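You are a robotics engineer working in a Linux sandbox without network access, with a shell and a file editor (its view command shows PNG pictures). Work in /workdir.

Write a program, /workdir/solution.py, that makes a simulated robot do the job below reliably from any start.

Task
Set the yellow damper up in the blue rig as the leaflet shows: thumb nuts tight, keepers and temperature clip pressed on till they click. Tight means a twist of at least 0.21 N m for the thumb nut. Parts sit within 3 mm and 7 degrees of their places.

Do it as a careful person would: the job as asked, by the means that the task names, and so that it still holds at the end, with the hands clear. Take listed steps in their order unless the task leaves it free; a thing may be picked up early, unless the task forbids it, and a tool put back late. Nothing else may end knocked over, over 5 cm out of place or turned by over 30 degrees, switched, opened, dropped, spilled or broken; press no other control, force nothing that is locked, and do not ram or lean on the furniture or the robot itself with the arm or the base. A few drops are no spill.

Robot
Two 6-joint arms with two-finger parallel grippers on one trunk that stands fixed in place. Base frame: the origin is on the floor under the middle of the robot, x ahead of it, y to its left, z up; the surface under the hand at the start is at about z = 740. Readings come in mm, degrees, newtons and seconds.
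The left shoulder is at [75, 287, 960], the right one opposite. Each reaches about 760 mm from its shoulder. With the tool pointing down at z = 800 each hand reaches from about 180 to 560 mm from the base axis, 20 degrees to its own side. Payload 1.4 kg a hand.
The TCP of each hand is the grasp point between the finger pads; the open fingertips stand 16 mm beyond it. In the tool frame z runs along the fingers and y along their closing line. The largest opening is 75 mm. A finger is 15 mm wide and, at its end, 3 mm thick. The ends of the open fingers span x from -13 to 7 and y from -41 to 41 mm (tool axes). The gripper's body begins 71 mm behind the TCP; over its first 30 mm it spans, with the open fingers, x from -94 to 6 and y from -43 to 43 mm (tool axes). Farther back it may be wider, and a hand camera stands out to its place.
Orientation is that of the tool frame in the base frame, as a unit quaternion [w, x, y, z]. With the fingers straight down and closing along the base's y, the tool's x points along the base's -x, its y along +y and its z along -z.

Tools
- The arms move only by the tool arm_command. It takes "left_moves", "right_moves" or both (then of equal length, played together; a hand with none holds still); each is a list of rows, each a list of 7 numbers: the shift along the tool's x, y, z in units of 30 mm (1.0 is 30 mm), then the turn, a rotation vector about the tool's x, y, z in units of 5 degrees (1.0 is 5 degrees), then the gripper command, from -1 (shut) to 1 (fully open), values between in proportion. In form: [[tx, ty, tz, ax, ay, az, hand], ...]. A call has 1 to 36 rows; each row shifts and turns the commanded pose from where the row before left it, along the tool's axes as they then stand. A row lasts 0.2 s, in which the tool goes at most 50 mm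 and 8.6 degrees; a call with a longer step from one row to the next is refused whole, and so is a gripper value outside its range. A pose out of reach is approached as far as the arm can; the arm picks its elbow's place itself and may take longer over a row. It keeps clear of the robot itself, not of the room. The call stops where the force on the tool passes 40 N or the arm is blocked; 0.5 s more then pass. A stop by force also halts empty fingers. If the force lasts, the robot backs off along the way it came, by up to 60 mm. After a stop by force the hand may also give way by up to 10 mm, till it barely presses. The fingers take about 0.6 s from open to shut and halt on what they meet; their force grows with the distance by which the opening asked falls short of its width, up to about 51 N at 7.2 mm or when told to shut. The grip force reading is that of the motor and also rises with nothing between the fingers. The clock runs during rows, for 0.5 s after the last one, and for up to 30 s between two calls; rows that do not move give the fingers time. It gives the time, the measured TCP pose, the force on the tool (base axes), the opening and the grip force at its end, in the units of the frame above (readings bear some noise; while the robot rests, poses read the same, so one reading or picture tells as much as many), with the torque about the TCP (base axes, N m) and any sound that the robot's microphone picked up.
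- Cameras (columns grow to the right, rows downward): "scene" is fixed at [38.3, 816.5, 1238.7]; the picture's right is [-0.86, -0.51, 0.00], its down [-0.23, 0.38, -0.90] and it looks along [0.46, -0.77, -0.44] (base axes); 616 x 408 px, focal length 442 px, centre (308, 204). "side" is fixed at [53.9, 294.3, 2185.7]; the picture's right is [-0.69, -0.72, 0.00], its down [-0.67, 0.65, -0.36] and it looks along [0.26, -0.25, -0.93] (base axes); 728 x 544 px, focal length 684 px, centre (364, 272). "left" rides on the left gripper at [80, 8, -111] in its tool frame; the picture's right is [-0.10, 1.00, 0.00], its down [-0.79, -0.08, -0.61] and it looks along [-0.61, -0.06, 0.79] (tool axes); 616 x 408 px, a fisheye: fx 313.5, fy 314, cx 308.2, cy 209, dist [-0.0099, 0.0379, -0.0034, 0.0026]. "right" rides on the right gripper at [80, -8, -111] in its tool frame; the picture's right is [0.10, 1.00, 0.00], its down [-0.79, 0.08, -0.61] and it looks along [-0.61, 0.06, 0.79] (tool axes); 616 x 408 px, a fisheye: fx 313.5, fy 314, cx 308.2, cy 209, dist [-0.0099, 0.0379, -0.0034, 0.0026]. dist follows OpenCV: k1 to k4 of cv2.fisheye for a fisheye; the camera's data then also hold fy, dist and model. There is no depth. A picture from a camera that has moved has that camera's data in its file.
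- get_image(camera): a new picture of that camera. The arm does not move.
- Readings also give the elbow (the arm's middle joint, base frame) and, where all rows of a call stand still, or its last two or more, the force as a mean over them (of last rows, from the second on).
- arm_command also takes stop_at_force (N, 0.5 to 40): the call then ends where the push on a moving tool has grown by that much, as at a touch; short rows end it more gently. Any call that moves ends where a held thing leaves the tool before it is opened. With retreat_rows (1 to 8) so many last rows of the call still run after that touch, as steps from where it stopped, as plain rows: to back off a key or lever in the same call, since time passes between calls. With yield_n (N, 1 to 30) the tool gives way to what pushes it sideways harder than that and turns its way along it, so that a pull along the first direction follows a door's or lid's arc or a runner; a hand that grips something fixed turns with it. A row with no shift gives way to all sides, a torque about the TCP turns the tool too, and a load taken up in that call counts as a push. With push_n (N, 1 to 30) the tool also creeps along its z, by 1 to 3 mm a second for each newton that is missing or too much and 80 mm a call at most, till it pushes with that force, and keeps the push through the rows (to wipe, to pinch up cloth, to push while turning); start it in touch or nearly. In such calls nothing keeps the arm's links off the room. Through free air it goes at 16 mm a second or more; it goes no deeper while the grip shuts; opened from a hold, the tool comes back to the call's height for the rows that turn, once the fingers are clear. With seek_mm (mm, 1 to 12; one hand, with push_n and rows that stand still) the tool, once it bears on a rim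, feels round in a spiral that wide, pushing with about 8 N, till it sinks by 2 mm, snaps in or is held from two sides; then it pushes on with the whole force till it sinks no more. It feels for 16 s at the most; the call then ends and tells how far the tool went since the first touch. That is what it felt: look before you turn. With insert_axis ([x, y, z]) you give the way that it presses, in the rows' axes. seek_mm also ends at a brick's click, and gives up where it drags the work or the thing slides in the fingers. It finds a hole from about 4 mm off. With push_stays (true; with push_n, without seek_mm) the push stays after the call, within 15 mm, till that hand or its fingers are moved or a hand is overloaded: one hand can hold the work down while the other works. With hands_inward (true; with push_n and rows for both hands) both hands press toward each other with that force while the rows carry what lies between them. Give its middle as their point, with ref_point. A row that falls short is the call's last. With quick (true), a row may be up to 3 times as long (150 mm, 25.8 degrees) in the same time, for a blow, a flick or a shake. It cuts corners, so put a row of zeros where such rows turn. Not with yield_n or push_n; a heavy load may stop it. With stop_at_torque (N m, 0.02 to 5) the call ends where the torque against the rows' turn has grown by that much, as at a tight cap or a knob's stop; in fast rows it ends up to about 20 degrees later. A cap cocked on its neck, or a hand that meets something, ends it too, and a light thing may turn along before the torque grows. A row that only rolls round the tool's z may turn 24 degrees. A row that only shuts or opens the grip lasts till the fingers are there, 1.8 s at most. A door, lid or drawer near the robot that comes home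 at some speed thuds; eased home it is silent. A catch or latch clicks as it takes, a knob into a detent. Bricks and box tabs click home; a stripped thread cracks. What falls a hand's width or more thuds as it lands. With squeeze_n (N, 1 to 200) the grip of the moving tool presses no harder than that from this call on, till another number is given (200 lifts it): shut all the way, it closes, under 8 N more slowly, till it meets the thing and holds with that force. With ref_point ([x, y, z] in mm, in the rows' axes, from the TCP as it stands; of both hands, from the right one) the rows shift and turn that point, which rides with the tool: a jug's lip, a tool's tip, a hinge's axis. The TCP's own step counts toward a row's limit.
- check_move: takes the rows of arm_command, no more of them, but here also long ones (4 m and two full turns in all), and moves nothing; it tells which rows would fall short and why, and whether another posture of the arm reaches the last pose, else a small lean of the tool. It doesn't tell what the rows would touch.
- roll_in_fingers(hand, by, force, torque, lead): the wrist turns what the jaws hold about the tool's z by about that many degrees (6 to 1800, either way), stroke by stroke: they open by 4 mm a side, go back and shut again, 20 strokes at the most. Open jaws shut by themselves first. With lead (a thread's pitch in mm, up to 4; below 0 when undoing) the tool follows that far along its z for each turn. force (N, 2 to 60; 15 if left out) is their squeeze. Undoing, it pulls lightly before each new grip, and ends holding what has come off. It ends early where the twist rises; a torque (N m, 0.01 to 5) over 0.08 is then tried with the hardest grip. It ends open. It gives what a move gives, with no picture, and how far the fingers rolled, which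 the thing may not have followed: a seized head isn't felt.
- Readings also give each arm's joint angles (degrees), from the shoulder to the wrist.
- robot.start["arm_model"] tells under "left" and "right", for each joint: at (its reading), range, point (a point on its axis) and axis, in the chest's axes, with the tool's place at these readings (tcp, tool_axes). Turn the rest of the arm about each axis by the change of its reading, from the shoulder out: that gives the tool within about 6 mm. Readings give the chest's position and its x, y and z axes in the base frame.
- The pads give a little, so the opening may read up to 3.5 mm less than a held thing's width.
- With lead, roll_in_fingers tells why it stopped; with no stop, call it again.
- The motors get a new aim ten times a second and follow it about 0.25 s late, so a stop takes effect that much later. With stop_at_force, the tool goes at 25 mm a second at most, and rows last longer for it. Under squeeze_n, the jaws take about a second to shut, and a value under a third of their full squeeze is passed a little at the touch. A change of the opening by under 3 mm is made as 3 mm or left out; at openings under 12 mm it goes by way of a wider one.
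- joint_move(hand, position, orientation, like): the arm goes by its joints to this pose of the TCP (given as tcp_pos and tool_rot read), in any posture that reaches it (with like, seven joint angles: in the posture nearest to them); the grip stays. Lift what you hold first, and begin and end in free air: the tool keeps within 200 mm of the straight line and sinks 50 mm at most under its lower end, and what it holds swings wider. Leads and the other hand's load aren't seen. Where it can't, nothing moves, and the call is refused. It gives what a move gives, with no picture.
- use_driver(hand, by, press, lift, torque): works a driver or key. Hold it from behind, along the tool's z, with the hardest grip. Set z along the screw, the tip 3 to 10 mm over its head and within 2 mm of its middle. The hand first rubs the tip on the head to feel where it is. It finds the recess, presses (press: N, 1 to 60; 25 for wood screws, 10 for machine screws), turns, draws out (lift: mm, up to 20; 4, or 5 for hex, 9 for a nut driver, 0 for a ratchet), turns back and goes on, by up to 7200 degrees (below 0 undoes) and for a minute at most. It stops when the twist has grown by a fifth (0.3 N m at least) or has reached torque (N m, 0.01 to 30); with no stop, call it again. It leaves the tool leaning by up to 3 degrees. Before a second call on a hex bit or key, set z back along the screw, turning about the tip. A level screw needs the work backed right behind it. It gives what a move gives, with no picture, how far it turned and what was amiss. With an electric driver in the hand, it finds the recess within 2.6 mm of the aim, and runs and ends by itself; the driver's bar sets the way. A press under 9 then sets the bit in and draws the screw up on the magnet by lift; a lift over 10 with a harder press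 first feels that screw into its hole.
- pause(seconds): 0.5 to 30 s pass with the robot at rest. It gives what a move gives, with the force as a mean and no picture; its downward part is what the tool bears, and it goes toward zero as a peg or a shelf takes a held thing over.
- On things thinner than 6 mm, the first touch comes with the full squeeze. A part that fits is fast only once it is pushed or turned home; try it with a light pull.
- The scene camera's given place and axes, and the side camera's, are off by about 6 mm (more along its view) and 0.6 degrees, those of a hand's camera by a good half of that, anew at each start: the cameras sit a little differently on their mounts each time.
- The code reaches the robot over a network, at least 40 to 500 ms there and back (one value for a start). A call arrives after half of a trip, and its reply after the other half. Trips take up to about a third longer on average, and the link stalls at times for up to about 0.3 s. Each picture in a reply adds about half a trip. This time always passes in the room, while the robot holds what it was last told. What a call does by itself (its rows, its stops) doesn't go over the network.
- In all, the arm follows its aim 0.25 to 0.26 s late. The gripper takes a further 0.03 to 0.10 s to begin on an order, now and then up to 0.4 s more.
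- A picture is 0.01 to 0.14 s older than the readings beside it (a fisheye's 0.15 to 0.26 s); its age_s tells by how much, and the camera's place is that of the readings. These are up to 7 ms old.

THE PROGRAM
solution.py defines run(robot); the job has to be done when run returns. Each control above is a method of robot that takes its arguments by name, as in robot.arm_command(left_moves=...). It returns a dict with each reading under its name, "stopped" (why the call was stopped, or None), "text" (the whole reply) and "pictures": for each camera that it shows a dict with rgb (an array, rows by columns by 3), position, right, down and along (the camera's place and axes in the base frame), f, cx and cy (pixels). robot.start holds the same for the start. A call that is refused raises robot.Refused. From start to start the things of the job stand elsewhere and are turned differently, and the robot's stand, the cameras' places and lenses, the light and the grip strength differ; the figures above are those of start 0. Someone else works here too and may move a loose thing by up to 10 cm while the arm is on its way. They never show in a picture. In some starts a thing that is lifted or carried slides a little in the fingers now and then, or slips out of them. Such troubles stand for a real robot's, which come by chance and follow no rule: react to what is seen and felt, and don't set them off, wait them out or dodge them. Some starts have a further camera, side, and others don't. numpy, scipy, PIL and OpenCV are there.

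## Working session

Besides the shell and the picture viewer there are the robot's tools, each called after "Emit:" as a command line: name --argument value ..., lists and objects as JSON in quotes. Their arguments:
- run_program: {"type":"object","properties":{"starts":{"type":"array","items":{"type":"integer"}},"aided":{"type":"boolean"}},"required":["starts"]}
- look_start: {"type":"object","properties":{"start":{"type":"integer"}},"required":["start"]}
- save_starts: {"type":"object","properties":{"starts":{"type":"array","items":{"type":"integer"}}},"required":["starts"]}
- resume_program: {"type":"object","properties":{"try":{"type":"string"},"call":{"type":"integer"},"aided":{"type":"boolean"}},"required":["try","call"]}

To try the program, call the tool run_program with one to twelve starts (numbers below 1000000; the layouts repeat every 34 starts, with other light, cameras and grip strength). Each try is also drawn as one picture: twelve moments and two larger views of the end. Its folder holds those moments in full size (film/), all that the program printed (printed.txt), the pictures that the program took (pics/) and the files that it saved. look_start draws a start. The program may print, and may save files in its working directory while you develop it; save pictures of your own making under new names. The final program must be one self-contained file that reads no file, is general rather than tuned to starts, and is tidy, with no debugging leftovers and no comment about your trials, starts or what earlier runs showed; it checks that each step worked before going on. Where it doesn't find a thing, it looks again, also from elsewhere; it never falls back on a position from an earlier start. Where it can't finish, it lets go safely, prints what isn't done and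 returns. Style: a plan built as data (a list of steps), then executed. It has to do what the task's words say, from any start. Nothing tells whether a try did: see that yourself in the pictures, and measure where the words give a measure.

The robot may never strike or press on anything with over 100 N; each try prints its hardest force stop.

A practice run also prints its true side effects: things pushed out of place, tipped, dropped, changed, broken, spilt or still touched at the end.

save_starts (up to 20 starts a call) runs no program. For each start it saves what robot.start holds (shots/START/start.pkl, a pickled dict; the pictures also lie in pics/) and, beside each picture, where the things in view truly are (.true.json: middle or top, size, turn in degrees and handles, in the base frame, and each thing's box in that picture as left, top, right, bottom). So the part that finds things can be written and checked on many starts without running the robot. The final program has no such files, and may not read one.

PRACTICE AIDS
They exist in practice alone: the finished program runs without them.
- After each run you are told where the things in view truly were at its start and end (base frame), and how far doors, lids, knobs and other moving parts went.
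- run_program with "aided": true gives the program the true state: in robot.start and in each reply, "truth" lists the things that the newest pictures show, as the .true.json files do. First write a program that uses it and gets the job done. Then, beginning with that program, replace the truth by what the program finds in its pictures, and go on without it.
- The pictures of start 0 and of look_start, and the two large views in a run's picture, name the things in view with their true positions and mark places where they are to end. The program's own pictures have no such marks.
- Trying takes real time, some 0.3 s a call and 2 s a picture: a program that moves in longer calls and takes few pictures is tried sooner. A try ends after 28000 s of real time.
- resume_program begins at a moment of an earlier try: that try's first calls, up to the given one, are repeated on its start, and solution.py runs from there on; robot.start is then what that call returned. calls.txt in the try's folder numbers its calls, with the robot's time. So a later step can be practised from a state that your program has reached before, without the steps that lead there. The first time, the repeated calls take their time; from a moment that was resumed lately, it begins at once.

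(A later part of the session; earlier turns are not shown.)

```bash
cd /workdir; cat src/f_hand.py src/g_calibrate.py
```

```text
# ---------------------------------------------------------------- one hand

STIFFNESS = np.radians([80, 80, 80, 10, 10, 10])         # N m for a degree by which a joint trails its command
FRICTION = np.array([0.38, 0.5, 0.5, 0.7, 0.74, 0.64])   # how far each joint trails when it bears nothing
RUBBING = np.array([0, 0.08, 0.08, 0, 0, 0])             # and how much farther for each N m
PLAY = np.array([0.16, 0.07, 0.04, 0.07, 0.08, 0.07])    # how far each link trails its motor
JERK = np.array([[0.05, 0.2, 0.35, 0.12, 0.08, 0.08],    # how far each joint may miss a step onward
                 [0.08, 0.3, 0.45, 0.22, 0.12, 0.12]])   # and a step back
SUBSETS = np.array(list(itertools.product((0, 1), repeat=6)))[1:]
SHOULDER = np.eye(6)[1]
MOST_ROWS = 36


class Hand:
    """An arm with its gripper and camera. Poses are true ones, as far as they are calibrated;
    joint angles are as the motors read them."""

    def __init__(self, robot, name):
        self.robot, self.name, self.side = robot, name, SIDES[name]
        self.base, self.offsets, self.sag = frame(), np.zeros(6), np.zeros(6)
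        self.links = self.wood = None
        self.take_readings(robot.start)
        self.mount = inverse(forward(self.side, self.joints)) @ given_camera_pose(robot.start["pictures"][name])
        self.aim, self.aim_is_known, self.drag = self.joints, False, np.zeros(6)
        self.load, self.touching = np.zeros(6), False
        self.opening = FULL_OPENING

    def take_readings(self, reply):
        joints = np.delete(reply[self.name + "_joint angles"], 2)
        miss = reply[self.name + "_tcp_pos"] - forward(self.side, joints)[:3, 3]
        self.joints = joints + np.linalg.pinv(jacobian(self.side, joints, np.zeros(3))[:3]) @ miss
        self.links = np.clip(self.joints if self.links is None else self.links, self.joints - PLAY, self.joints + PLAY)
        self.force = np.array(reply[self.name + "_ft_force"], float)
        self.torque = np.array(reply[self.name + "_wrist_torque"], float)
        self.width = reply[self.name + "_grip_width"]
        self.reply = reply

    def pose_at(self, links):
        return self.base @ forward(self.side, links + self.offsets + self.sag * gravity_torques(self.side, links))

    def joints_for(self, poses):
        joints = backward(self.side, inverse(self.base) @ poses) - self.offsets
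        return joints - self.sag * gravity_torques(self.side, joints)

    @property
    def pose(self):
        return self.pose_at(self.links)

    def friction(self, joints):
        return FRICTION + RUBBING * np.abs(gravity_torques(self.side, joints))

    def look(self):
        self.take_readings(self.robot.pause(seconds=0.5))
        view = View(self.robot.get_image(camera=self.name)["pictures"][self.name], self.pose @ self.mount)
        view.hand, view.links = self, self.links
        self.hide_fingers(view)
        return view

    def hide_fingers(self, view):
        view.free[4:-4, 4:-4] = 1
        for piece in finger_pieces(self.width):
            view.blank_out(apply(view.pose @ inverse(self.mount), piece), 2)

    def fix_aim(self, anew=False):
        """Gives an absolute command, so that the relative rows start from a known one."""
        if anew or not self.aim_is_known:
            pose = forward(self.side, self.aim)
            x, y, z, w = Rotation.from_matrix(pose[:3, :3]).as_quat()
            self.take_readings(self.robot.joint_move(
                hand=self.name, position=pose[:3, 3].tolist(), orientation=[w, x, y, z],
                like=np.insert(self.aim, 2, 0).tolist()))
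            self.aim_is_known = True

    def lose_aim(self):
        self.aim, self.aim_is_known, self.drag = self.joints, False, np.zeros(6)

    def command(self, aims, hold=0, **options):
        """Plays commanded joint angles, one set a row. Returns why it stopped early, or None."""
        poses, rows = forward(self.side, np.vstack([self.aim, *aims] + [aims[-1]] * hold)), []
        for start, end in zip(poses, poses[1:]):
            step = difference(inverse(start) @ end, frame())
            count = int(max(norm(step[:3]) / 48, norm(step[3:]) / 8.3)) + 1
            for done in range(count):
                shift = turn(step[3:], -done / count) @ step[:3]
                rows.append(np.r_[shift / count / 30, step[3:] / count / 5, 2 * self.opening / FULL_OPENING - 1].tolist())
        for first in range(0, len(rows), MOST_ROWS):
            moves = {self.name + "_moves": rows[first:first + MOST_ROWS]}
            self.take_readings(self.robot.arm_command(**moves, **options))
            if self.reply["stopped"]:
                self.lose_aim()
                return self.reply["stopped"]
        self.aim = aims[-1]
        return None

    def follow(self, path, hold=0, touching=False, lead=0, **options):
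        """Moves through joint angles, one set a row, leading each joint by its friction and load.
        touching: the hand may end up bearing on something. lead: what it takes to press on that."""
        if not self.touching:
            self.load = np.clip(self.aim - self.joints - self.drag * self.friction(self.joints), -6, 6)
        self.touching, aims = touching, []
        for previous, joints in zip([self.joints, *path], path):
            self.drag = np.clip(self.drag + 8 * (joints - previous), -1, 1)
            aims.append(np.clip(joints + self.load + lead + self.drag * self.friction(joints), LOWEST + 1, HIGHEST - 1))
        return self.command(aims, hold, **options)

    def swing(self, joints, hold=0):
        """Goes to joint angles, all joints in step."""
        return self.follow(paced(self.side, [self.joints, joints]), hold)

    def slide(self, pose, stride=4.0, hold=0, **options):
        """Goes straight to a pose, stride mm a row."""
        start = self.pose
        step = difference(pose, start)
        count = int(max(norm(step[:3]), 2 * norm(step[3:])) / stride) + 1
        path = self.joints_for(np.array([nudged(start, step * done / count) for done in range(count + 1)]))
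        return self.follow(path[1:] + self.joints - path[0], hold, **options)

    def wheel(self, tool, centre, first, last, hold=1, **options):
        """Goes from one angle to another of a tool pose that turns about the upright through a centre."""
        angles = np.linspace(first, last, int(abs(last - first) / 7.5) + 2)[1:]
        path = self.joints_for(np.array([nudged(tool, np.r_[np.zeros(5), angle], centre) for angle in angles]))
        return self.follow(path, hold, **options)

    def set_grip(self, opening, hold=0, **options):
        self.opening = opening
        return self.command([self.aim], hold, **options)

    def finest_step(self, miss, slopes):
        """The change of the joints that is likeliest to undo a miss."""
        chosen = slopes * SUBSETS[:, None]
        steps = np.linalg.solve(np.swapaxes(chosen, 1, 2) @ chosen + np.eye(6), (miss @ chosen)[..., None])[..., 0]
        jerks = np.where(steps * self.drag > 0, *JERK) * SUBSETS
        step = steps[np.argmin(norm(miss - steps @ slopes.T) ** 2 + jerks ** 2 @ (slopes ** 2).sum(0) / 2)]
        return np.where(np.abs(step) > 0.02, step, 0)

    def home_in(self, pose, point, tolerance, tries=10):
        """Creeps till a point of the tool is where it is at pose. tolerance: along and about the three axes."""
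        weights, band, stuck = 1 / np.array(tolerance), 2 * (self.friction(self.joints) + PLAY), np.zeros(6)
        for _ in range(tries):
            miss = weights * difference(pose @ frame(point), self.pose @ frame(point))
            if np.abs(miss).max() < 1:
                return
            step = self.finest_step(miss, weights[:, None] * jacobian(self.side, self.joints, point))
            way, before = np.sign(step), self.links
            take_up = band * np.where(way * self.drag > 0, 0.06 * stuck, 0.4 * (1 + np.abs(self.drag)))
            self.drag = np.where(way, way, self.drag)
            self.command(np.linspace(self.aim, self.aim + step + way * take_up, 4)[1:], 2)
            stuck = np.where(way, way * (self.links - before) < np.abs(step) / 4, stuck)

    def dip_line(self, point):
        """How a point of the tool moves for each mm that the shoulder lowers it, and the degrees that takes."""
        slope = self.base[:3, :3] @ jacobian(self.side, self.joints, point)[:3, 1]
        return slope / -slope[2], 1 / -slope[2]

    def dip(self, point, z):
        """Lowers a point of the tool toward the height z by the shoulder alone, since the elbow moves in
        jerks. It presses with a few newtons on what it meets. Returns the height reached."""
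        def height():
            return apply(self.pose, point)[2]

        step = SHOULDER * self.dip_line(point)[1]
        self.follow(self.joints + np.linspace(0, height() - z, 5)[1:, None] * step, 2, touching=True)
        if height() > z + 2:
            self.command([self.aim + min(height() - z, 6) * step], 2)
        return height()

    def lead_for(self, force, point, torque=(0, 0, 0)):
        """By how much the command has to lead the joints for a point of the tool to exert a force and a torque."""
        slopes = jacobian(self.side, self.joints, point)
        return (np.degrees(slopes[:3]).T @ force / 1000 + slopes[3:].T @ torque) / STIFFNESS

    def relax(self, hold=1):
        """Commands the joints to where they are, so that the hand neither bears nor presses."""
        self.fix_aim()
        self.load, self.drag, self.touching = np.zeros(6), np.zeros(6), True
        self.command(np.linspace(self.aim, self.joints, 3)[1:], hold)


def paced(side, corners, stride=28.0, twist=5.0):
    """Joint angles along a line of corners, evenly spaced for the tool, slower at both ends."""
    path = np.vstack([np.linspace(start, end, 4, endpoint=False) for start, end in zip(corners, corners[1:])] + [corners[-1]])
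    poses = forward(side, path)
    steps = np.array([difference(*pair) for pair in zip(poses[1:], poses)])
    rows = np.r_[0, np.cumsum(np.maximum(norm(steps[:, :3]) / stride, norm(steps[:, 3:]) / twist) + 1e-9)]
    pace = np.r_[0.3, 0.7, np.ones(max(int(np.ceil(rows[-1])) - 1, 0)), 0.7, 0.3]
    return np.stack([np.interp(np.cumsum(pace) / pace.sum() * rows[-1], rows, joint) for joint in path.T], -1)


# ---------------------------------------------------------------- calibration on the rig

# Heading (outward from straight ahead), distance from the shoulder, height, yaw, pitch.
LOOKOUTS = [(30, 240, 940, -50, 15), (5, 240, 885, 10, -22), (-30, 410, 895, -20, -5),
            (-30, 430, 900, -80, -15), (-20, 590, 890, -20, 40), (20, 520, 900, -50, 25),
            (10, 500, 950, -10, 20), (25, 440, 960, 30, 10), (25, 430, 895, 60, -5),
            (10, 400, 890, 70, -25), (-35, 450, 920, 80, -5), (-40, 320, 890, 90, 40),
            (10, 290, 950, 50, 10)]
PARKING = (65, 280, 960, 0, 0)


def lookout(side, outward, distance, height, yaw, pitch):
    place = shoulder(side) * (1, 1, 0) + turn(Z, side * outward) @ X * distance + Z * height
    return frame(place, pointing(side * (outward + yaw), pitch))


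def calibrate_mount(hand, views):
    """Places the camera on the hand by where it shows the open fingers."""
    view = copy.copy(views[0])
    view.rgb = np.mean([other.rgb for other in views], 0).astype(np.uint8)
    view.pose, view.free = hand.mount, np.ones_like(view.free)
    fingers = finger_outlines()
    pixels = view.project(fingers.points)
    normals = (view.project(fingers.points + 0.1 * fingers.tangents) - pixels)[:, ::-1] * (1, -1)
    middles = view.project(np.sign(fingers.points) * (0, 39, 0) - 8 * Z)
    normals *= 2 * np.sign(dot(pixels - middles, normals)) / norm(normals)[:, None]
    shifts = np.mgrid[-30:31, -30:31].reshape(2, -1, 1).transpose(1, 2, 0)
    light = view.rgb.max(2).astype(np.float32)
    contrast = sample(light, pixels + normals + shifts) - sample(light, pixels - normals + shifts)
    best = shifts[np.tanh(contrast / 30).mean(1).argmax(), 0]
    view.pose = shifted(view.pose, -view.pose[:3, :2] @ (best * 140 / view.focal))
    fit = fit_edges([view], [(fingers, frame())], np.zeros(3), (4, 4, 4, 0, 0, 0), reaches=(8, 4, 2, 2))
    hand.mount = shifted(view.pose, -fit.step[:3])
    for other in views:
        other.pose = hand.pose_at(other.links) @ hand.mount
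        hand.hide_fingers(other)


def plate_outline(view):
    """The picture's blue and wood pixels, and rays to where the two meet."""
    tones = cv2.GaussianBlur(view.rgb, (0, 0), 1) @ TONES
    yellow = tones[..., 2] / (tones[..., 0] + 20)
    blue = cv2.morphologyEx((yellow < -0.35) * view.free, cv2.MORPH_OPEN, np.ones((5, 5)))
    wood = cv2.morphologyEx((yellow > 0.12) * view.free, cv2.MORPH_OPEN, np.ones((5, 5)))
    rim = (blue > cv2.erode(blue, None)) & (cv2.dilate(wood, np.ones((11, 11))) > 0)
    return blue, view.rays(np.argwhere(rim)[::5, ::-1])


def rough_rig_pose(views, blues):
    cell = 10.0
    grid = np.stack(np.meshgrid(np.arange(150, 900, cell), np.arange(-700, 700, cell), TABLE, indexing="ij"), -1)
    pixels = [view.project(grid[:, :, 0]) for view in views]
    seen = sum(sample(view.free, at).astype(float) for view, at in zip(views, pixels))
    share = sum(sample(blue, at).astype(float) for blue, at in zip(blues, pixels)) / (seen + 1)
    score = ndimage.uniform_filter(share, np.round(np.ptp(PLATE, axis=1) / cell).astype(int))
    x, y, _ = grid[np.unravel_index(score.argmax(), score.shape)][0]
    return flat(x - PLATE[0].mean(), y - PLATE[1].mean(), TABLE)


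def calibrate(hands, views):
    """Fits the arms' errors to views of the rig, and makes the rig's frame the world's.
    Returns how many views showed the rig clearly."""
    for hand in hands:
        calibrate_mount(hand, [view for view in views if view.hand is hand])
    blues, outlines = zip(*map(plate_outline, views))
    rough = rough_rig_pose(views, blues)
    mounts = [hand.mount for hand in hands]
    mean = np.array([[0, 0, 0, 0, 0, 0], [0, 0.04, 0.02, 0.5, 0.7, 0.6],
                     [0, 0, 0, 0, 0, 0], [0, 0, 0, 0, -0.8, 0]])
    spread = np.array([[2, 2, 2, 2, 2, 2], [0, 0.03, 0.06, 0.15, 0.25, 0],
                       [0.5, 0.3, 0.5, 0.4, 0.4, 0.4], [1.2, 1.2, 1.0, 0.15, 0.25, 0]])

    def adopt(unknowns):
        for hand, mount, scaled in zip(hands, mounts, unknowns[3:].reshape(-1, *mean.shape)):
            hand.offsets, hand.sag, mount_step, base_step = mean + spread * scaled
            hand.mount = nudged(mount, mount_step, np.zeros(3))
            zeroed = frame((460, 300 * hand.side, 850), pointing())  # where the readings are truest
            hand.base = frame(rotation=turn(base_step[3:], 1.0))
            error = hand.pose_at(backward(hand.side, zeroed))[:3, 3] - zeroed[:3, 3]
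            hand.base = shifted(hand.base, base_step[:3] - error)
            own = [view for view in views if view.hand is hand]
            for view, pose in zip(own, hand.pose_at(np.array([view.links for view in own]))):
                view.pose = pose @ hand.mount
        return rough @ flat(50 * unknowns[0], 50 * unknowns[1], 0, 5 * unknowns[2])

    def outline_misses(unknowns, scale):
        back = inverse(adopt(unknowns))
        points = apply(back, np.vstack([on_level(view.pose[:3, 3], rays @ view.pose[:3, :3].T, TABLE + 9)
                                        for view, rays in zip(views, outlines)]))[:, :2]
        miss = np.maximum(PLATE[:, 0] - points, points - PLATE[:, 1]).max(1) / scale
        return np.r_[0.5 * miss / np.sqrt(1 + miss ** 2), unknowns]

    def edge_misses(unknowns, sightings):
        rig = adopt(unknowns)
        misses = [weight @ difference(seen @ inverse(view.pose) @ rig @ pivot, found @ pivot)
                  for view, seen, found, pivot, weight in sightings]
        return np.concatenate([miss / (1 + miss @ miss / 25) ** 0.25 for miss in misses] + [unknowns])

    unknowns = np.zeros(3 + len(hands) * mean.size)
    for scale in (40, 12, 4):
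        unknowns = least_squares(outline_misses, unknowns, args=(scale,), max_nfev=12).x
    for reaches in ((6, 3, 2), (3, 2)):
        rig, sightings = adopt(unknowns), []
        for view in views:
            eye = view.pose[:3, 3]
            fit = fit_edges([view], [(RIG, rig)], eye, (4, 4, 4, 1, 1, 1), reaches=reaches)
            if fit.count > 60 and fit.support > 0.35:
                found = nudged(rig, fit.step, eye)
                floor = np.diag([0.4, 0.4, 0.4, 0.08, 0.08, 0.08]) ** 2
                covariance = np.linalg.inv(fit.information + 1e-4 * np.eye(6)) + floor
                sightings.append((view, view.pose, found, inverse(found) @ frame(eye),
                                  np.linalg.cholesky(np.linalg.inv(covariance)).T))
        unknowns = least_squares(edge_misses, unknowns, args=(sightings,), max_nfev=12).x
    note('calibrated', len(sightings), float(np.sum(edge_misses(unknowns, sightings) ** 2)), unknowns)
    back = inverse(adopt(unknowns))
    for hand in hands:
        hand.base = back @ hand.base
    for view in views:
        view.pose = back @ view.pose
    return len(sightings)
```

```bash
cd /workdir; cat src/h_find.py src/i_plan.py src/j_steps.py
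```

```text
# ---------------------------------------------------------------- finding things on the table

# Redness and yellowness of each colour, and their spreads, with the wood scaled to WOOD.
WOOD = np.array([200, 170, 135], np.float32)
COLOURS = {"wood": (0.18, 0.29, 0.07, 0.075), "grey": (-0.01, -0.07, 0.08, 0.10),
           "teal": (-0.40, -0.32, 0.13, 0.13), "red": (0.78, 0.52, 0.2, 0.2),
           "yellow": (0.18, 0.62, 0.10, 0.16), "purple": (0.17, -0.55, 0.12, 0.15),
           "green": (-0.55, 0.18, 0.22, 0.2), "blue": (-0.45, -0.95, 0.2, 0.22)}
TOP = np.array([[-285.0, 260.0], [-580.0, 580.0]])  # the part of the table where things can be
BEHIND_LEAFLET = Shape().box((0, 300), (-225, 225), (0, 30))
CELL = 2.0


def cells(area, z, cell=CELL):
    return np.stack(np.meshgrid(np.arange(*area[0], cell), np.arange(*area[1], cell), z, indexing="ij"), -1)[:, :, 0]


def wood_colour(views):
    points = cells(TOP - ((0, 120), (0, 0)), 0.0, 20).reshape(-1, 3)
    points = points[RIG.distance(points) > 20]
    near = [points[view.sees(points) & (norm(points - view.pose[:3, 3]) < 450)] for view in views]
    return np.median(np.vstack([sample(view.rgb, view.project(own)[None])[0]
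                                for view, own in zip(views, near) if len(own)]), 0).astype(np.float32)


def sort_colours(view):
    """For each pixel the index of its colour."""
    if view.labels is None:
        red, green, blue = cv2.split(cv2.GaussianBlur(view.rgb, (0, 0), 0.7) * (WOOD / view.hand.wood))
        light = (red + green + blue) / 3 + 4
        redness, yellowness = (red - green) / light, ((red + green) / 2 - blue) / light
        view.labels = np.argmin([((redness - r) / dr) ** 2 + ((yellowness - y) / dy) ** 2 + np.float32(2 * np.log(dr * dy))
                                 for r, y, dr, dy in COLOURS.values()], 0).astype(np.uint8)
    return view.labels


class ColourMap:
    """The share of each colour that the views show at the cells of one level over the table."""

    def __init__(self, views, area, z):
        self.points = cells(area, z)
        votes = np.zeros((len(COLOURS),) + self.points.shape[:2], np.float32)
        rows, columns = np.indices(votes.shape[1:])
        for view in views:
            pixels, toward = view.project(self.points), view.pose[:3, 3] - self.points
            weight = (300 ** 2 * toward[..., 2] / norm(toward) ** 3) ** 2 * sample(view.free, pixels, cv2.INTER_NEAREST)
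            weight *= np.where(sample(view.rgb, pixels).max(-1) > 245, 0.1, 1)  # glare has no colour
            votes[sample(sort_colours(view), pixels, cv2.INTER_NEAREST), rows, columns] += weight
        self.shares = dict(zip(COLOURS, votes / (votes.sum(0) + 1e-3)))
        self.open = np.ones(votes.shape[1:], np.float32)

    def blank(self, shape, pose, margin):
        """Rules out the cells on and about a body that is known."""
        near = norm(self.points[..., :2] - pose[:2, 3]) < shape.reach + margin
        local = apply(inverse(pose), self.points[near])
        gaps = np.min([shape.distance(local + (z - self.points[0, 0, 2]) * pose[2, :3]) for z in (2, 10, 18)], 0)
        self.open[near] *= gaps > margin

    def matches(self, kind, rest, count):
        """The likeliest poses of a kind, as (score, pose), the best first."""
        share = sum(self.shares[colour] for colour in kind.colours) * self.open
        corners = apply(rest, kind.shape.points)[:, :2]
        centred = shifted(rest, -np.r_[corners.min(0) + corners.max(0), 0] / 2)
        half = CELL * np.ceil(norm(np.ptp(corners, axis=0)) / 2 / CELL + 5)
        gaps = kind.shape.distance(apply(inverse(centred), cells([(-half, half + 1)] * 2, self.points[0, 0, 2])))
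        core, halo = gaps < 0, (gaps > 2) & (gaps < 9)
        template = (core / core.sum() - halo / halo.sum()).astype(np.float32)
        period = 360 / kind.symmetry if rest is UPRIGHT else 360
        yaws = np.linspace(0, period, int(period / min(15, 500 / half)), endpoint=False)
        scores = np.array([cv2.filter2D(share, -1, cv2.warpAffine(
            template, cv2.getRotationMatrix2D((half / CELL,) * 2, yaw, 1), template.shape),
            borderType=cv2.BORDER_CONSTANT) for yaw in yaws])
        found = []
        while len(found) < count and scores.max() > 0.25:
            index, row, column = np.unravel_index(scores.argmax(), scores.shape)
            found.append((scores.max(), flat(*self.points[row, column, :2], 0, yaws[index]) @ centred))
            alike = np.abs(wrap(yaws - yaws[index], period)) < 45
            scores[alike, max(row - 8, 0):row + 9, max(column - 8, 0):column + 9] = 0
        return found


def closest_views(views, thing, count=4):
    points = apply(thing.pose, thing.kind.shape.points[::4])
    merits = [view.sees(points).mean() / np.mean(norm(points - view.pose[:3, 3])) for view in views]
    return [views[index] for index in np.argsort(merits)[::-1][:count] if merits[index] > 0]


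def settle(views, thing, others=(), reaches=(8, 4, 2, 2), spread=6.0):
    """Fits a thing that lies on a level top to the views; returns the fit."""
    spin = 0 if thing.kind.symmetry == ROUND and tilt_of(thing.pose) % 180 < 1 else 60 * spread / thing.kind.shape.reach
    fit = fit_edges(views, [thing.body], thing.pose[:3, 3], (spread, spread, 0, 0, 0, spin), others, reaches)
    thing.pose = nudged(thing.pose, fit.step)
    return fit


def settle_any_way_round(views, thing, others):
    """Fits a thing in each of the turns in which its outline is about the same; returns the best support."""
    points = thing.kind.shape.points
    middle, best = apply(thing.pose, (points.min(0) + points.max(0)) / 2), (0.0, thing.pose)
    for yaw in thing.kind.lookalikes:
        turned = Thing(thing.kind, nudged(thing.pose, np.r_[0, 0, 0, 0, 0, yaw], middle))
        settle(views, turned, others, (12, 6))
        best = max(best, (settle(views, turned, others, spread=3).support, turned.pose), key=lambda pair: pair[0])
    support, thing.pose = best
    return support


def find_things(views, wanted, known, area=TOP):
    """Finds things of the wanted kinds (one entry for each thing) that lie on the table beside the known ones."""
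    maps = {level: ColourMap(views, area, level) for level in {kind.level for kind in wanted}}
    found, missing = [], list(wanted)

    def rule_out(shape, pose):
        for colour_map in maps.values():
            colour_map.blank(BEHIND_LEAFLET if shape is LEAFLET.shape else shape, pose, 0 if shape is RIG else 3)

    others = [(RIG, frame())] + [thing.body for thing in known]
    for body in others:
        rule_out(*body)
    for least_support in (0.45, 0.38, 0.3):
        for kind in list(dict.fromkeys(missing)):
            candidates = []
            for rest in kind.rests:
                for score, pose in maps[kind.level].matches(kind, rest, missing.count(kind) + 4):
                    thing = Thing(kind, pose)
                    support = settle_any_way_round(closest_views(views, thing), thing, others)
                    if support > least_support and score > 0.35:
                        candidates.append((support * np.sqrt(score), thing))
            for _, thing in sorted(candidates, key=lambda candidate: -candidate[0]):
                if kind in missing and not any(thing.overlaps(other) for other in found):
                    found.append(thing), missing.remove(kind), others.append(thing.body)
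                    rule_out(*thing.body)
    return found


# ---------------------------------------------------------------- planning grasps and routes

FINGER_END = np.array([-1.0, 0.0, 9.5])  # the middle of the fingers' ends
GAP = 5.0                                # between an open finger and its part
FIELD = np.array([[-420, 420], [-760, 760]])
REGRASP_COST = 12.0


@functools.cache
def skin_of(shape, spacing):
    return shape.skin(spacing).astype(np.float32)


class Terrain:
    """How high things stand over each square millimetre of the table."""

    def __init__(self, bodies):
        self.heights = np.zeros(np.ptp(FIELD, axis=1), np.float32)
        for shape, pose in bodies:
            points = apply(pose, skin_of(shape, 2.5 if shape in (LEAFLET.shape, PEDESTAL) else 0.9))
            np.maximum.at(self.heights, self.index(points), points[:, 2])
        self.grown = {}

    def index(self, points):
        return tuple(np.clip(points[..., axis] - low + 0.5, 0, high - low - 1).astype(np.int32)
                     for axis, (low, high) in enumerate(FIELD))

    def within(self, radius):
        """The greatest height within a radius of each cell."""
        if radius not in self.grown:
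            span = np.arange(-int(radius), int(radius) + 1)
            disc = np.hypot(span, span[:, None]) <= radius if radius < 15 else np.ones((len(span),) * 2)
            self.grown[radius] = cv2.dilate(self.heights, disc.astype(np.uint8))
        return self.grown[radius]

    def headroom(self, points, radius):
        """How far sets of points (..., n, 3) are above everything within a radius."""
        return (points[..., 2] - self.within(radius)[self.index(points)]).min(-1)

    def free_spots(self, room, count):
        """Places spread over the near part of the table that have that much room about them."""
        spots = cells([(-240, 60), (-440, 441)], 0.0, 20).reshape(-1, 3)
        rooms = cv2.distanceTransform((self.heights < 1).astype(np.uint8), cv2.DIST_L2, 5)[self.index(spots)]
        merits, chosen = np.where(rooms > room, np.minimum(rooms, room + 30) - np.abs(spots[:, 1]) / 8, -np.inf), []
        while len(chosen) < count and np.isfinite(merits.max()):
            chosen.append(spots[merits.argmax()])
            merits[norm(spots - chosen[-1]) < 75] = -np.inf
        return chosen


def arm_room(hand, joints, terrain):
    """How far the wrist and forearm stay from everything on the table."""
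    elbow, cuff, wrist = np.moveaxis(apply(hand.base, skeleton(hand.side, joints + hand.offsets)[1][..., 2:5, :]), -2, 0)
    spine = np.stack([wrist, cuff, 0.7 * cuff + 0.3 * elbow, 0.4 * cuff + 0.6 * elbow], -2)
    return terrain.headroom(spine, 50) - 50


def finger_points(widths, gap=GAP):
    """Points (..., n, 3) that bound the fingers between shut on these widths and open."""
    half = np.asarray(widths)[..., None, None] / 2 * Y
    finger = np.concatenate([INNER_FACE + half, OUTER_FACE + half + gap * Y], -2)
    return np.concatenate([finger, finger * (1, -1, 1)], -2)


def carried(poses, points):
    return points @ np.swapaxes(poses[..., :3, :3], -1, -2) + poses[..., None, :3, 3]


@dataclass
class Grasps:
    poses: np.ndarray  # of the tool in the part's frame: (symmetric copies, grasps, 4, 4)
    widths: np.ndarray
    costs: np.ndarray


@functools.cache
def grasps_of(kind):
    poses, widths, costs = [], [], []
    for (point, axis, width, cost), swing in itertools.product(kind.holds, np.arange(0, 360, 7.5)):
        along = turn(axis, swing) @ np.cross(axis, np.cross(axis, Z))
        along /= norm(along)
        pose = frame(point, np.c_[np.cross(axis, along), axis, along]) @ frame(-FINGER_END)
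        if min(rest[2, :3] @ along for rest in kind.rests) < -0.35:
            hand = np.vstack([finger_points(width + 2 * GAP, 0), HOUSING])
            if kind.shape.distance(apply(pose, hand)).min() > 3:
                poses.append(pose), widths.append(width), costs.append(cost)
    copies = np.array([flat(0, 0, 0, yaw) for yaw in np.arange(0, 360, 360 / kind.symmetry)])
    return Grasps(copies[:, None] @ np.array(poses), np.array(widths), np.array(costs))


def grasp_costs(hand, grasps, pose, terrain, lift):
    """What each grasp costs on a part at a pose: infinite where the hand can't get there and lift it."""
    tools = pose @ grasps.poses
    costs = np.full(tools.shape[:2], np.inf)
    chosen = np.nonzero((tools[..., 2, 2] < -0.36) & (np.abs(tools[..., 2, 1]) < 0.45))
    tools = tools[chosen]
    joints = hand.joints_for(tools)
    room = np.minimum(slack(joints), slack(hand.joints_for(tools + (frame(lift * Z) - frame()))) + 2)
    room = np.minimum(room, trunk_gap(forward(hand.side, joints)) / 2 - 1)
    keep = room > 3
    keep[keep] = (terrain.headroom(carried(tools[keep], HOUSING), 11) > 3) & (arm_room(hand, joints[keep], terrain) > 5)
    tools, joints, room, chosen = tools[keep], joints[keep], room[keep], tuple(index[keep] for index in chosen)
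    fingers = carried(tools.astype(np.float32), finger_points(grasps.widths[chosen[1]]).astype(np.float32))
    pitch = np.degrees(np.arcsin(tools[:, 2, 0]))
    cost = 40 / (room - 1) + ((pitch + 12) / 25) ** 2 + (joints[:, 5] / 100) ** 2 + np.maximum(3 - joints[:, 2] / 20, 0) ** 2
    cost += 3 * (terrain.headroom(carried(tools, HOUSING), 18) < 8)
    for radius, penalty in ((0, np.inf), (1.5, 6), (3, 3), (5, 1.5), (8, 0.5)):
        cost += np.where(terrain.headroom(fingers, radius) > 1.2, 0, penalty)
    costs[chosen] = cost
    return costs


def strokes(costs):
    """For the costs (..., copies, grasps) on a nut: the cost and the degrees of the best clockwise stroke from each."""
    worst = np.maximum.accumulate([np.roll(costs, count, -2) for count in range(9)])[1:]
    totals = np.moveaxis(worst, 0, -1) + 24 / np.arange(1, 9)
    return totals.min(-1) - 3, (totals.argmin(-1) + 1) * 360 / ROUND


@dataclass
class Transfer:
    hand: Hand
    grasp: np.ndarray   # the tool's pose in the part's frame
    width: float
    target: np.ndarray  # the part's pose when it is let go
    final: bool
    stroke: float       # how far the hand can turn it there
    cost: float


def plan_transfer(hands, thing, step, terrain, shunned=()):
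    """The first move of the cheapest way to bring a thing to its goal, by way of the table if need be.
    shunned: (hand, tool pose) of grasps that have failed."""
    kind, grasps = thing.kind, grasps_of(thing.kind)

    def costs_at(pose, lift=15):
        return np.array([grasp_costs(hand, grasps, pose, terrain, lift) for hand in hands])

    start, targets = costs_at(thing.pose), [step.goal]
    for hand, tool in shunned:
        alike = np.einsum("sgij,ij->sg", (thing.pose @ grasps.poses)[..., :3, :3], tool[:3, :3]) > 2.9
        start[hands.index(hand)] += 6 * alike
    ends = [costs_at(shifted(step.goal, step.drop * Z), step.entry - step.seat[2] - step.drop + 8)]
    onward, (stroke_costs, stroke_angles) = np.zeros(1), strokes(ends[0])
    if step.finish == "screw":
        ends[0] = stroke_costs
    if (start.min(1) + ends[0].min(1) + grasps.costs).min() > REGRASP_COST + 6:
        skin = skin_of(kind.shape, 4.0)
        for spot in [thing.pose[:3, 3] * (1, 1, 0)] + terrain.free_spots(min(kind.shape.reach, 25) + 10, 8):
            for rest in kind.rests:
                period = 360 / kind.symmetry if rest is UPRIGHT else 360
                for yaw in np.arange(0, period, 15):
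                    pose = flat(*spot, yaw) @ rest
                    points = apply(pose, skin)
                    if terrain.within(8)[terrain.index(points)].max() < 1 and points[:, 0].min() > TOP[0, 0] + 15:
                        targets.append(pose), ends.append(costs_at(pose))
        best = np.array([end.min(1) for end in ends])
        onward = np.r_[0, np.full(len(targets) - 1, np.inf)]
        for _ in range(3):
            by_grasp = (best + onward[:, None, None]).min(0) + grasps.costs
            onward[1:] = REGRASP_COST + (best[1:] + by_grasp).min((1, 2))
    totals = np.array([end.min(1) for end in ends]) + onward[:, None, None] + start.min(1) + grasps.costs
    target, hand, grasp = np.unravel_index(totals.argmin(), totals.shape)
    if not np.isfinite(totals.min()):
        return None
    copies = [costs[hand, :, grasp].argmin() for costs in (start, ends[target])]
    first, last = grasps.poses[copies, grasp]
    return Transfer(hands[hand], first, grasps.widths[grasp], targets[target] @ last @ inverse(first), target == 0,
                    stroke_angles[hand, copies[1], grasp], totals.min())


def route(hand, end, points, terrain):
    """Joint angles that take the hand from where it is to a pose, lifting points (tool frame) over everything."""
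    blend = np.r_[np.zeros(4), np.linspace(0, 1, 25), np.ones(4)]
    start, goal = hand.joints_for(hand.pose), hand.joints_for(end)
    poses = hand.pose_at(start + blend[:, None] * (goal - start))
    ramps = np.clip(np.minimum(np.arange(len(blend)), np.arange(len(blend))[::-1]) / 4, 0, 1)
    for _ in range(3):
        poses[:, 0, 3] += ramps * np.maximum(14 - trunk_gap(forward(hand.side, hand.joints_for(poses))), 0)
    rooms = np.minimum(terrain.headroom(carried(poses, points), 22), arm_room(hand, hand.joints_for(poses), terrain))
    lifts = np.maximum(18 - rooms, 0)
    poses[:, 2, 3] += ramps * np.max(lifts - 400 * np.abs(blend - blend[:, None]), 1)
    path = np.clip(hand.joints_for(poses), LOWEST + (3, 3, 10, 3, 3, 3), HIGHEST - 3)
    return paced(hand.side, [hand.joints, *path[1:-1], goal])


def viewpoints(hand, point, terrain, distance=170.0):
    """Tool poses from which the hand's camera has a point in the clear part of its picture."""
    sight = hand.mount[:3, :3] @ turn(X, 17) @ Z
    tools = np.array([frame(point, pointing(heading(hand.side, apply(inverse(hand.base), point)) + yaw, pitch))
                      for yaw in range(-105, 106, 15) for pitch in range(-30, 51, 10)])
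    tools = tools @ frame(-hand.mount[:3, 3] - distance * sight)
    joints = hand.joints_for(tools)
    clear = terrain.headroom(carried(tools, np.vstack([finger_points(FULL_OPENING, 0), HOUSING])), 22) > 12
    clear &= arm_room(hand, joints, terrain) > 15
    eyes = (tools @ hand.mount)[:, :3, 3]
    lines = point + np.linspace(0.25, 1, 40)[:, None] * (eyes[:, None] - point)
    return tools[clear & (terrain.headroom(lines, 3) > 0) & (slack(joints) > 5) & (trunk_gap(forward(hand.side, joints)) > 12)]


# ---------------------------------------------------------------- the plan

@dataclass(frozen=True, eq=False)
class Step:
    label: str
    kind: Kind
    seat: tuple        # where the part's origin ends on the rig
    entry: float       # the origin's height at which the part meets its pins
    bases: tuple = ()  # the parts that carry it, if the rig itself doesn't
    drop: float = 0.0  # how far over its seat it may be let go
    finish: str = "rest"

    @property
    def goal(self):
        return flat(*self.seat)


PINS = ((LOAD_CELL, (0, 147)), (CROSSHEAD, (0, -103)))
STUDS = (("left", (-66, 92)), ("right", (-66, -108)))
STEPS = [
    Step("load cell on its pad", LOAD_CELL, (0, 147, 20), 42),
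    Step("crosshead on the carriage", CROSSHEAD, (0, -103, 20), 42),
    *(Step(f"spacer on the {base.name} pin", SPACER, (*pin, 40), 91, (base,), 2) for base, pin in PINS),
    Step("damper on both pins", DAMPER, (0, 22, 44), 83, (LOAD_CELL, CROSSHEAD)),
    *(Step(f"bush in the eye on the {base.name} pin", BUSH, (*pin, 52.8), 91, (base,), 6) for base, pin in PINS),
    *(Step(f"washer on the {base.name} pin", WASHER, (*pin, 80), 91, (base,), 3) for base, pin in PINS),
    *(Step(f"thumb nut tight on the {base.name} pin", NUT, (*pin, 83), 91, (base,), 0, "screw") for base, pin in PINS),
    Step("sensor on its studs", SENSOR, (-66, -8, 28), 45.5),
    *(Step(f"keeper on the {name} stud", KEEPER, (*stud, 39), 50.5, (), 0, "click") for name, stud in STUDS),
    Step("temperature clip on the green band", CLIP, (0, 87, 54), 72, (DAMPER,), 0, "click"),
    Step("saddle on its posts", SADDLE, (0, 27, 80), 101.5),
    Step("first weight on the saddle", WEIGHT, (0, 27, 92), 125, (SADDLE,)),
    Step("second weight on the saddle", WEIGHT, (0, 27, 106), 125, (SADDLE,)),
]
TO_FIND = [LEAFLET, DAMPER, STAND, SENSOR, SADDLE, LOAD_CELL, CROSSHEAD, WEIGHT, WEIGHT, CLIP,
           NUT, NUT, SPACER, SPACER, BUSH, BUSH, KEEPER, KEEPER]
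```

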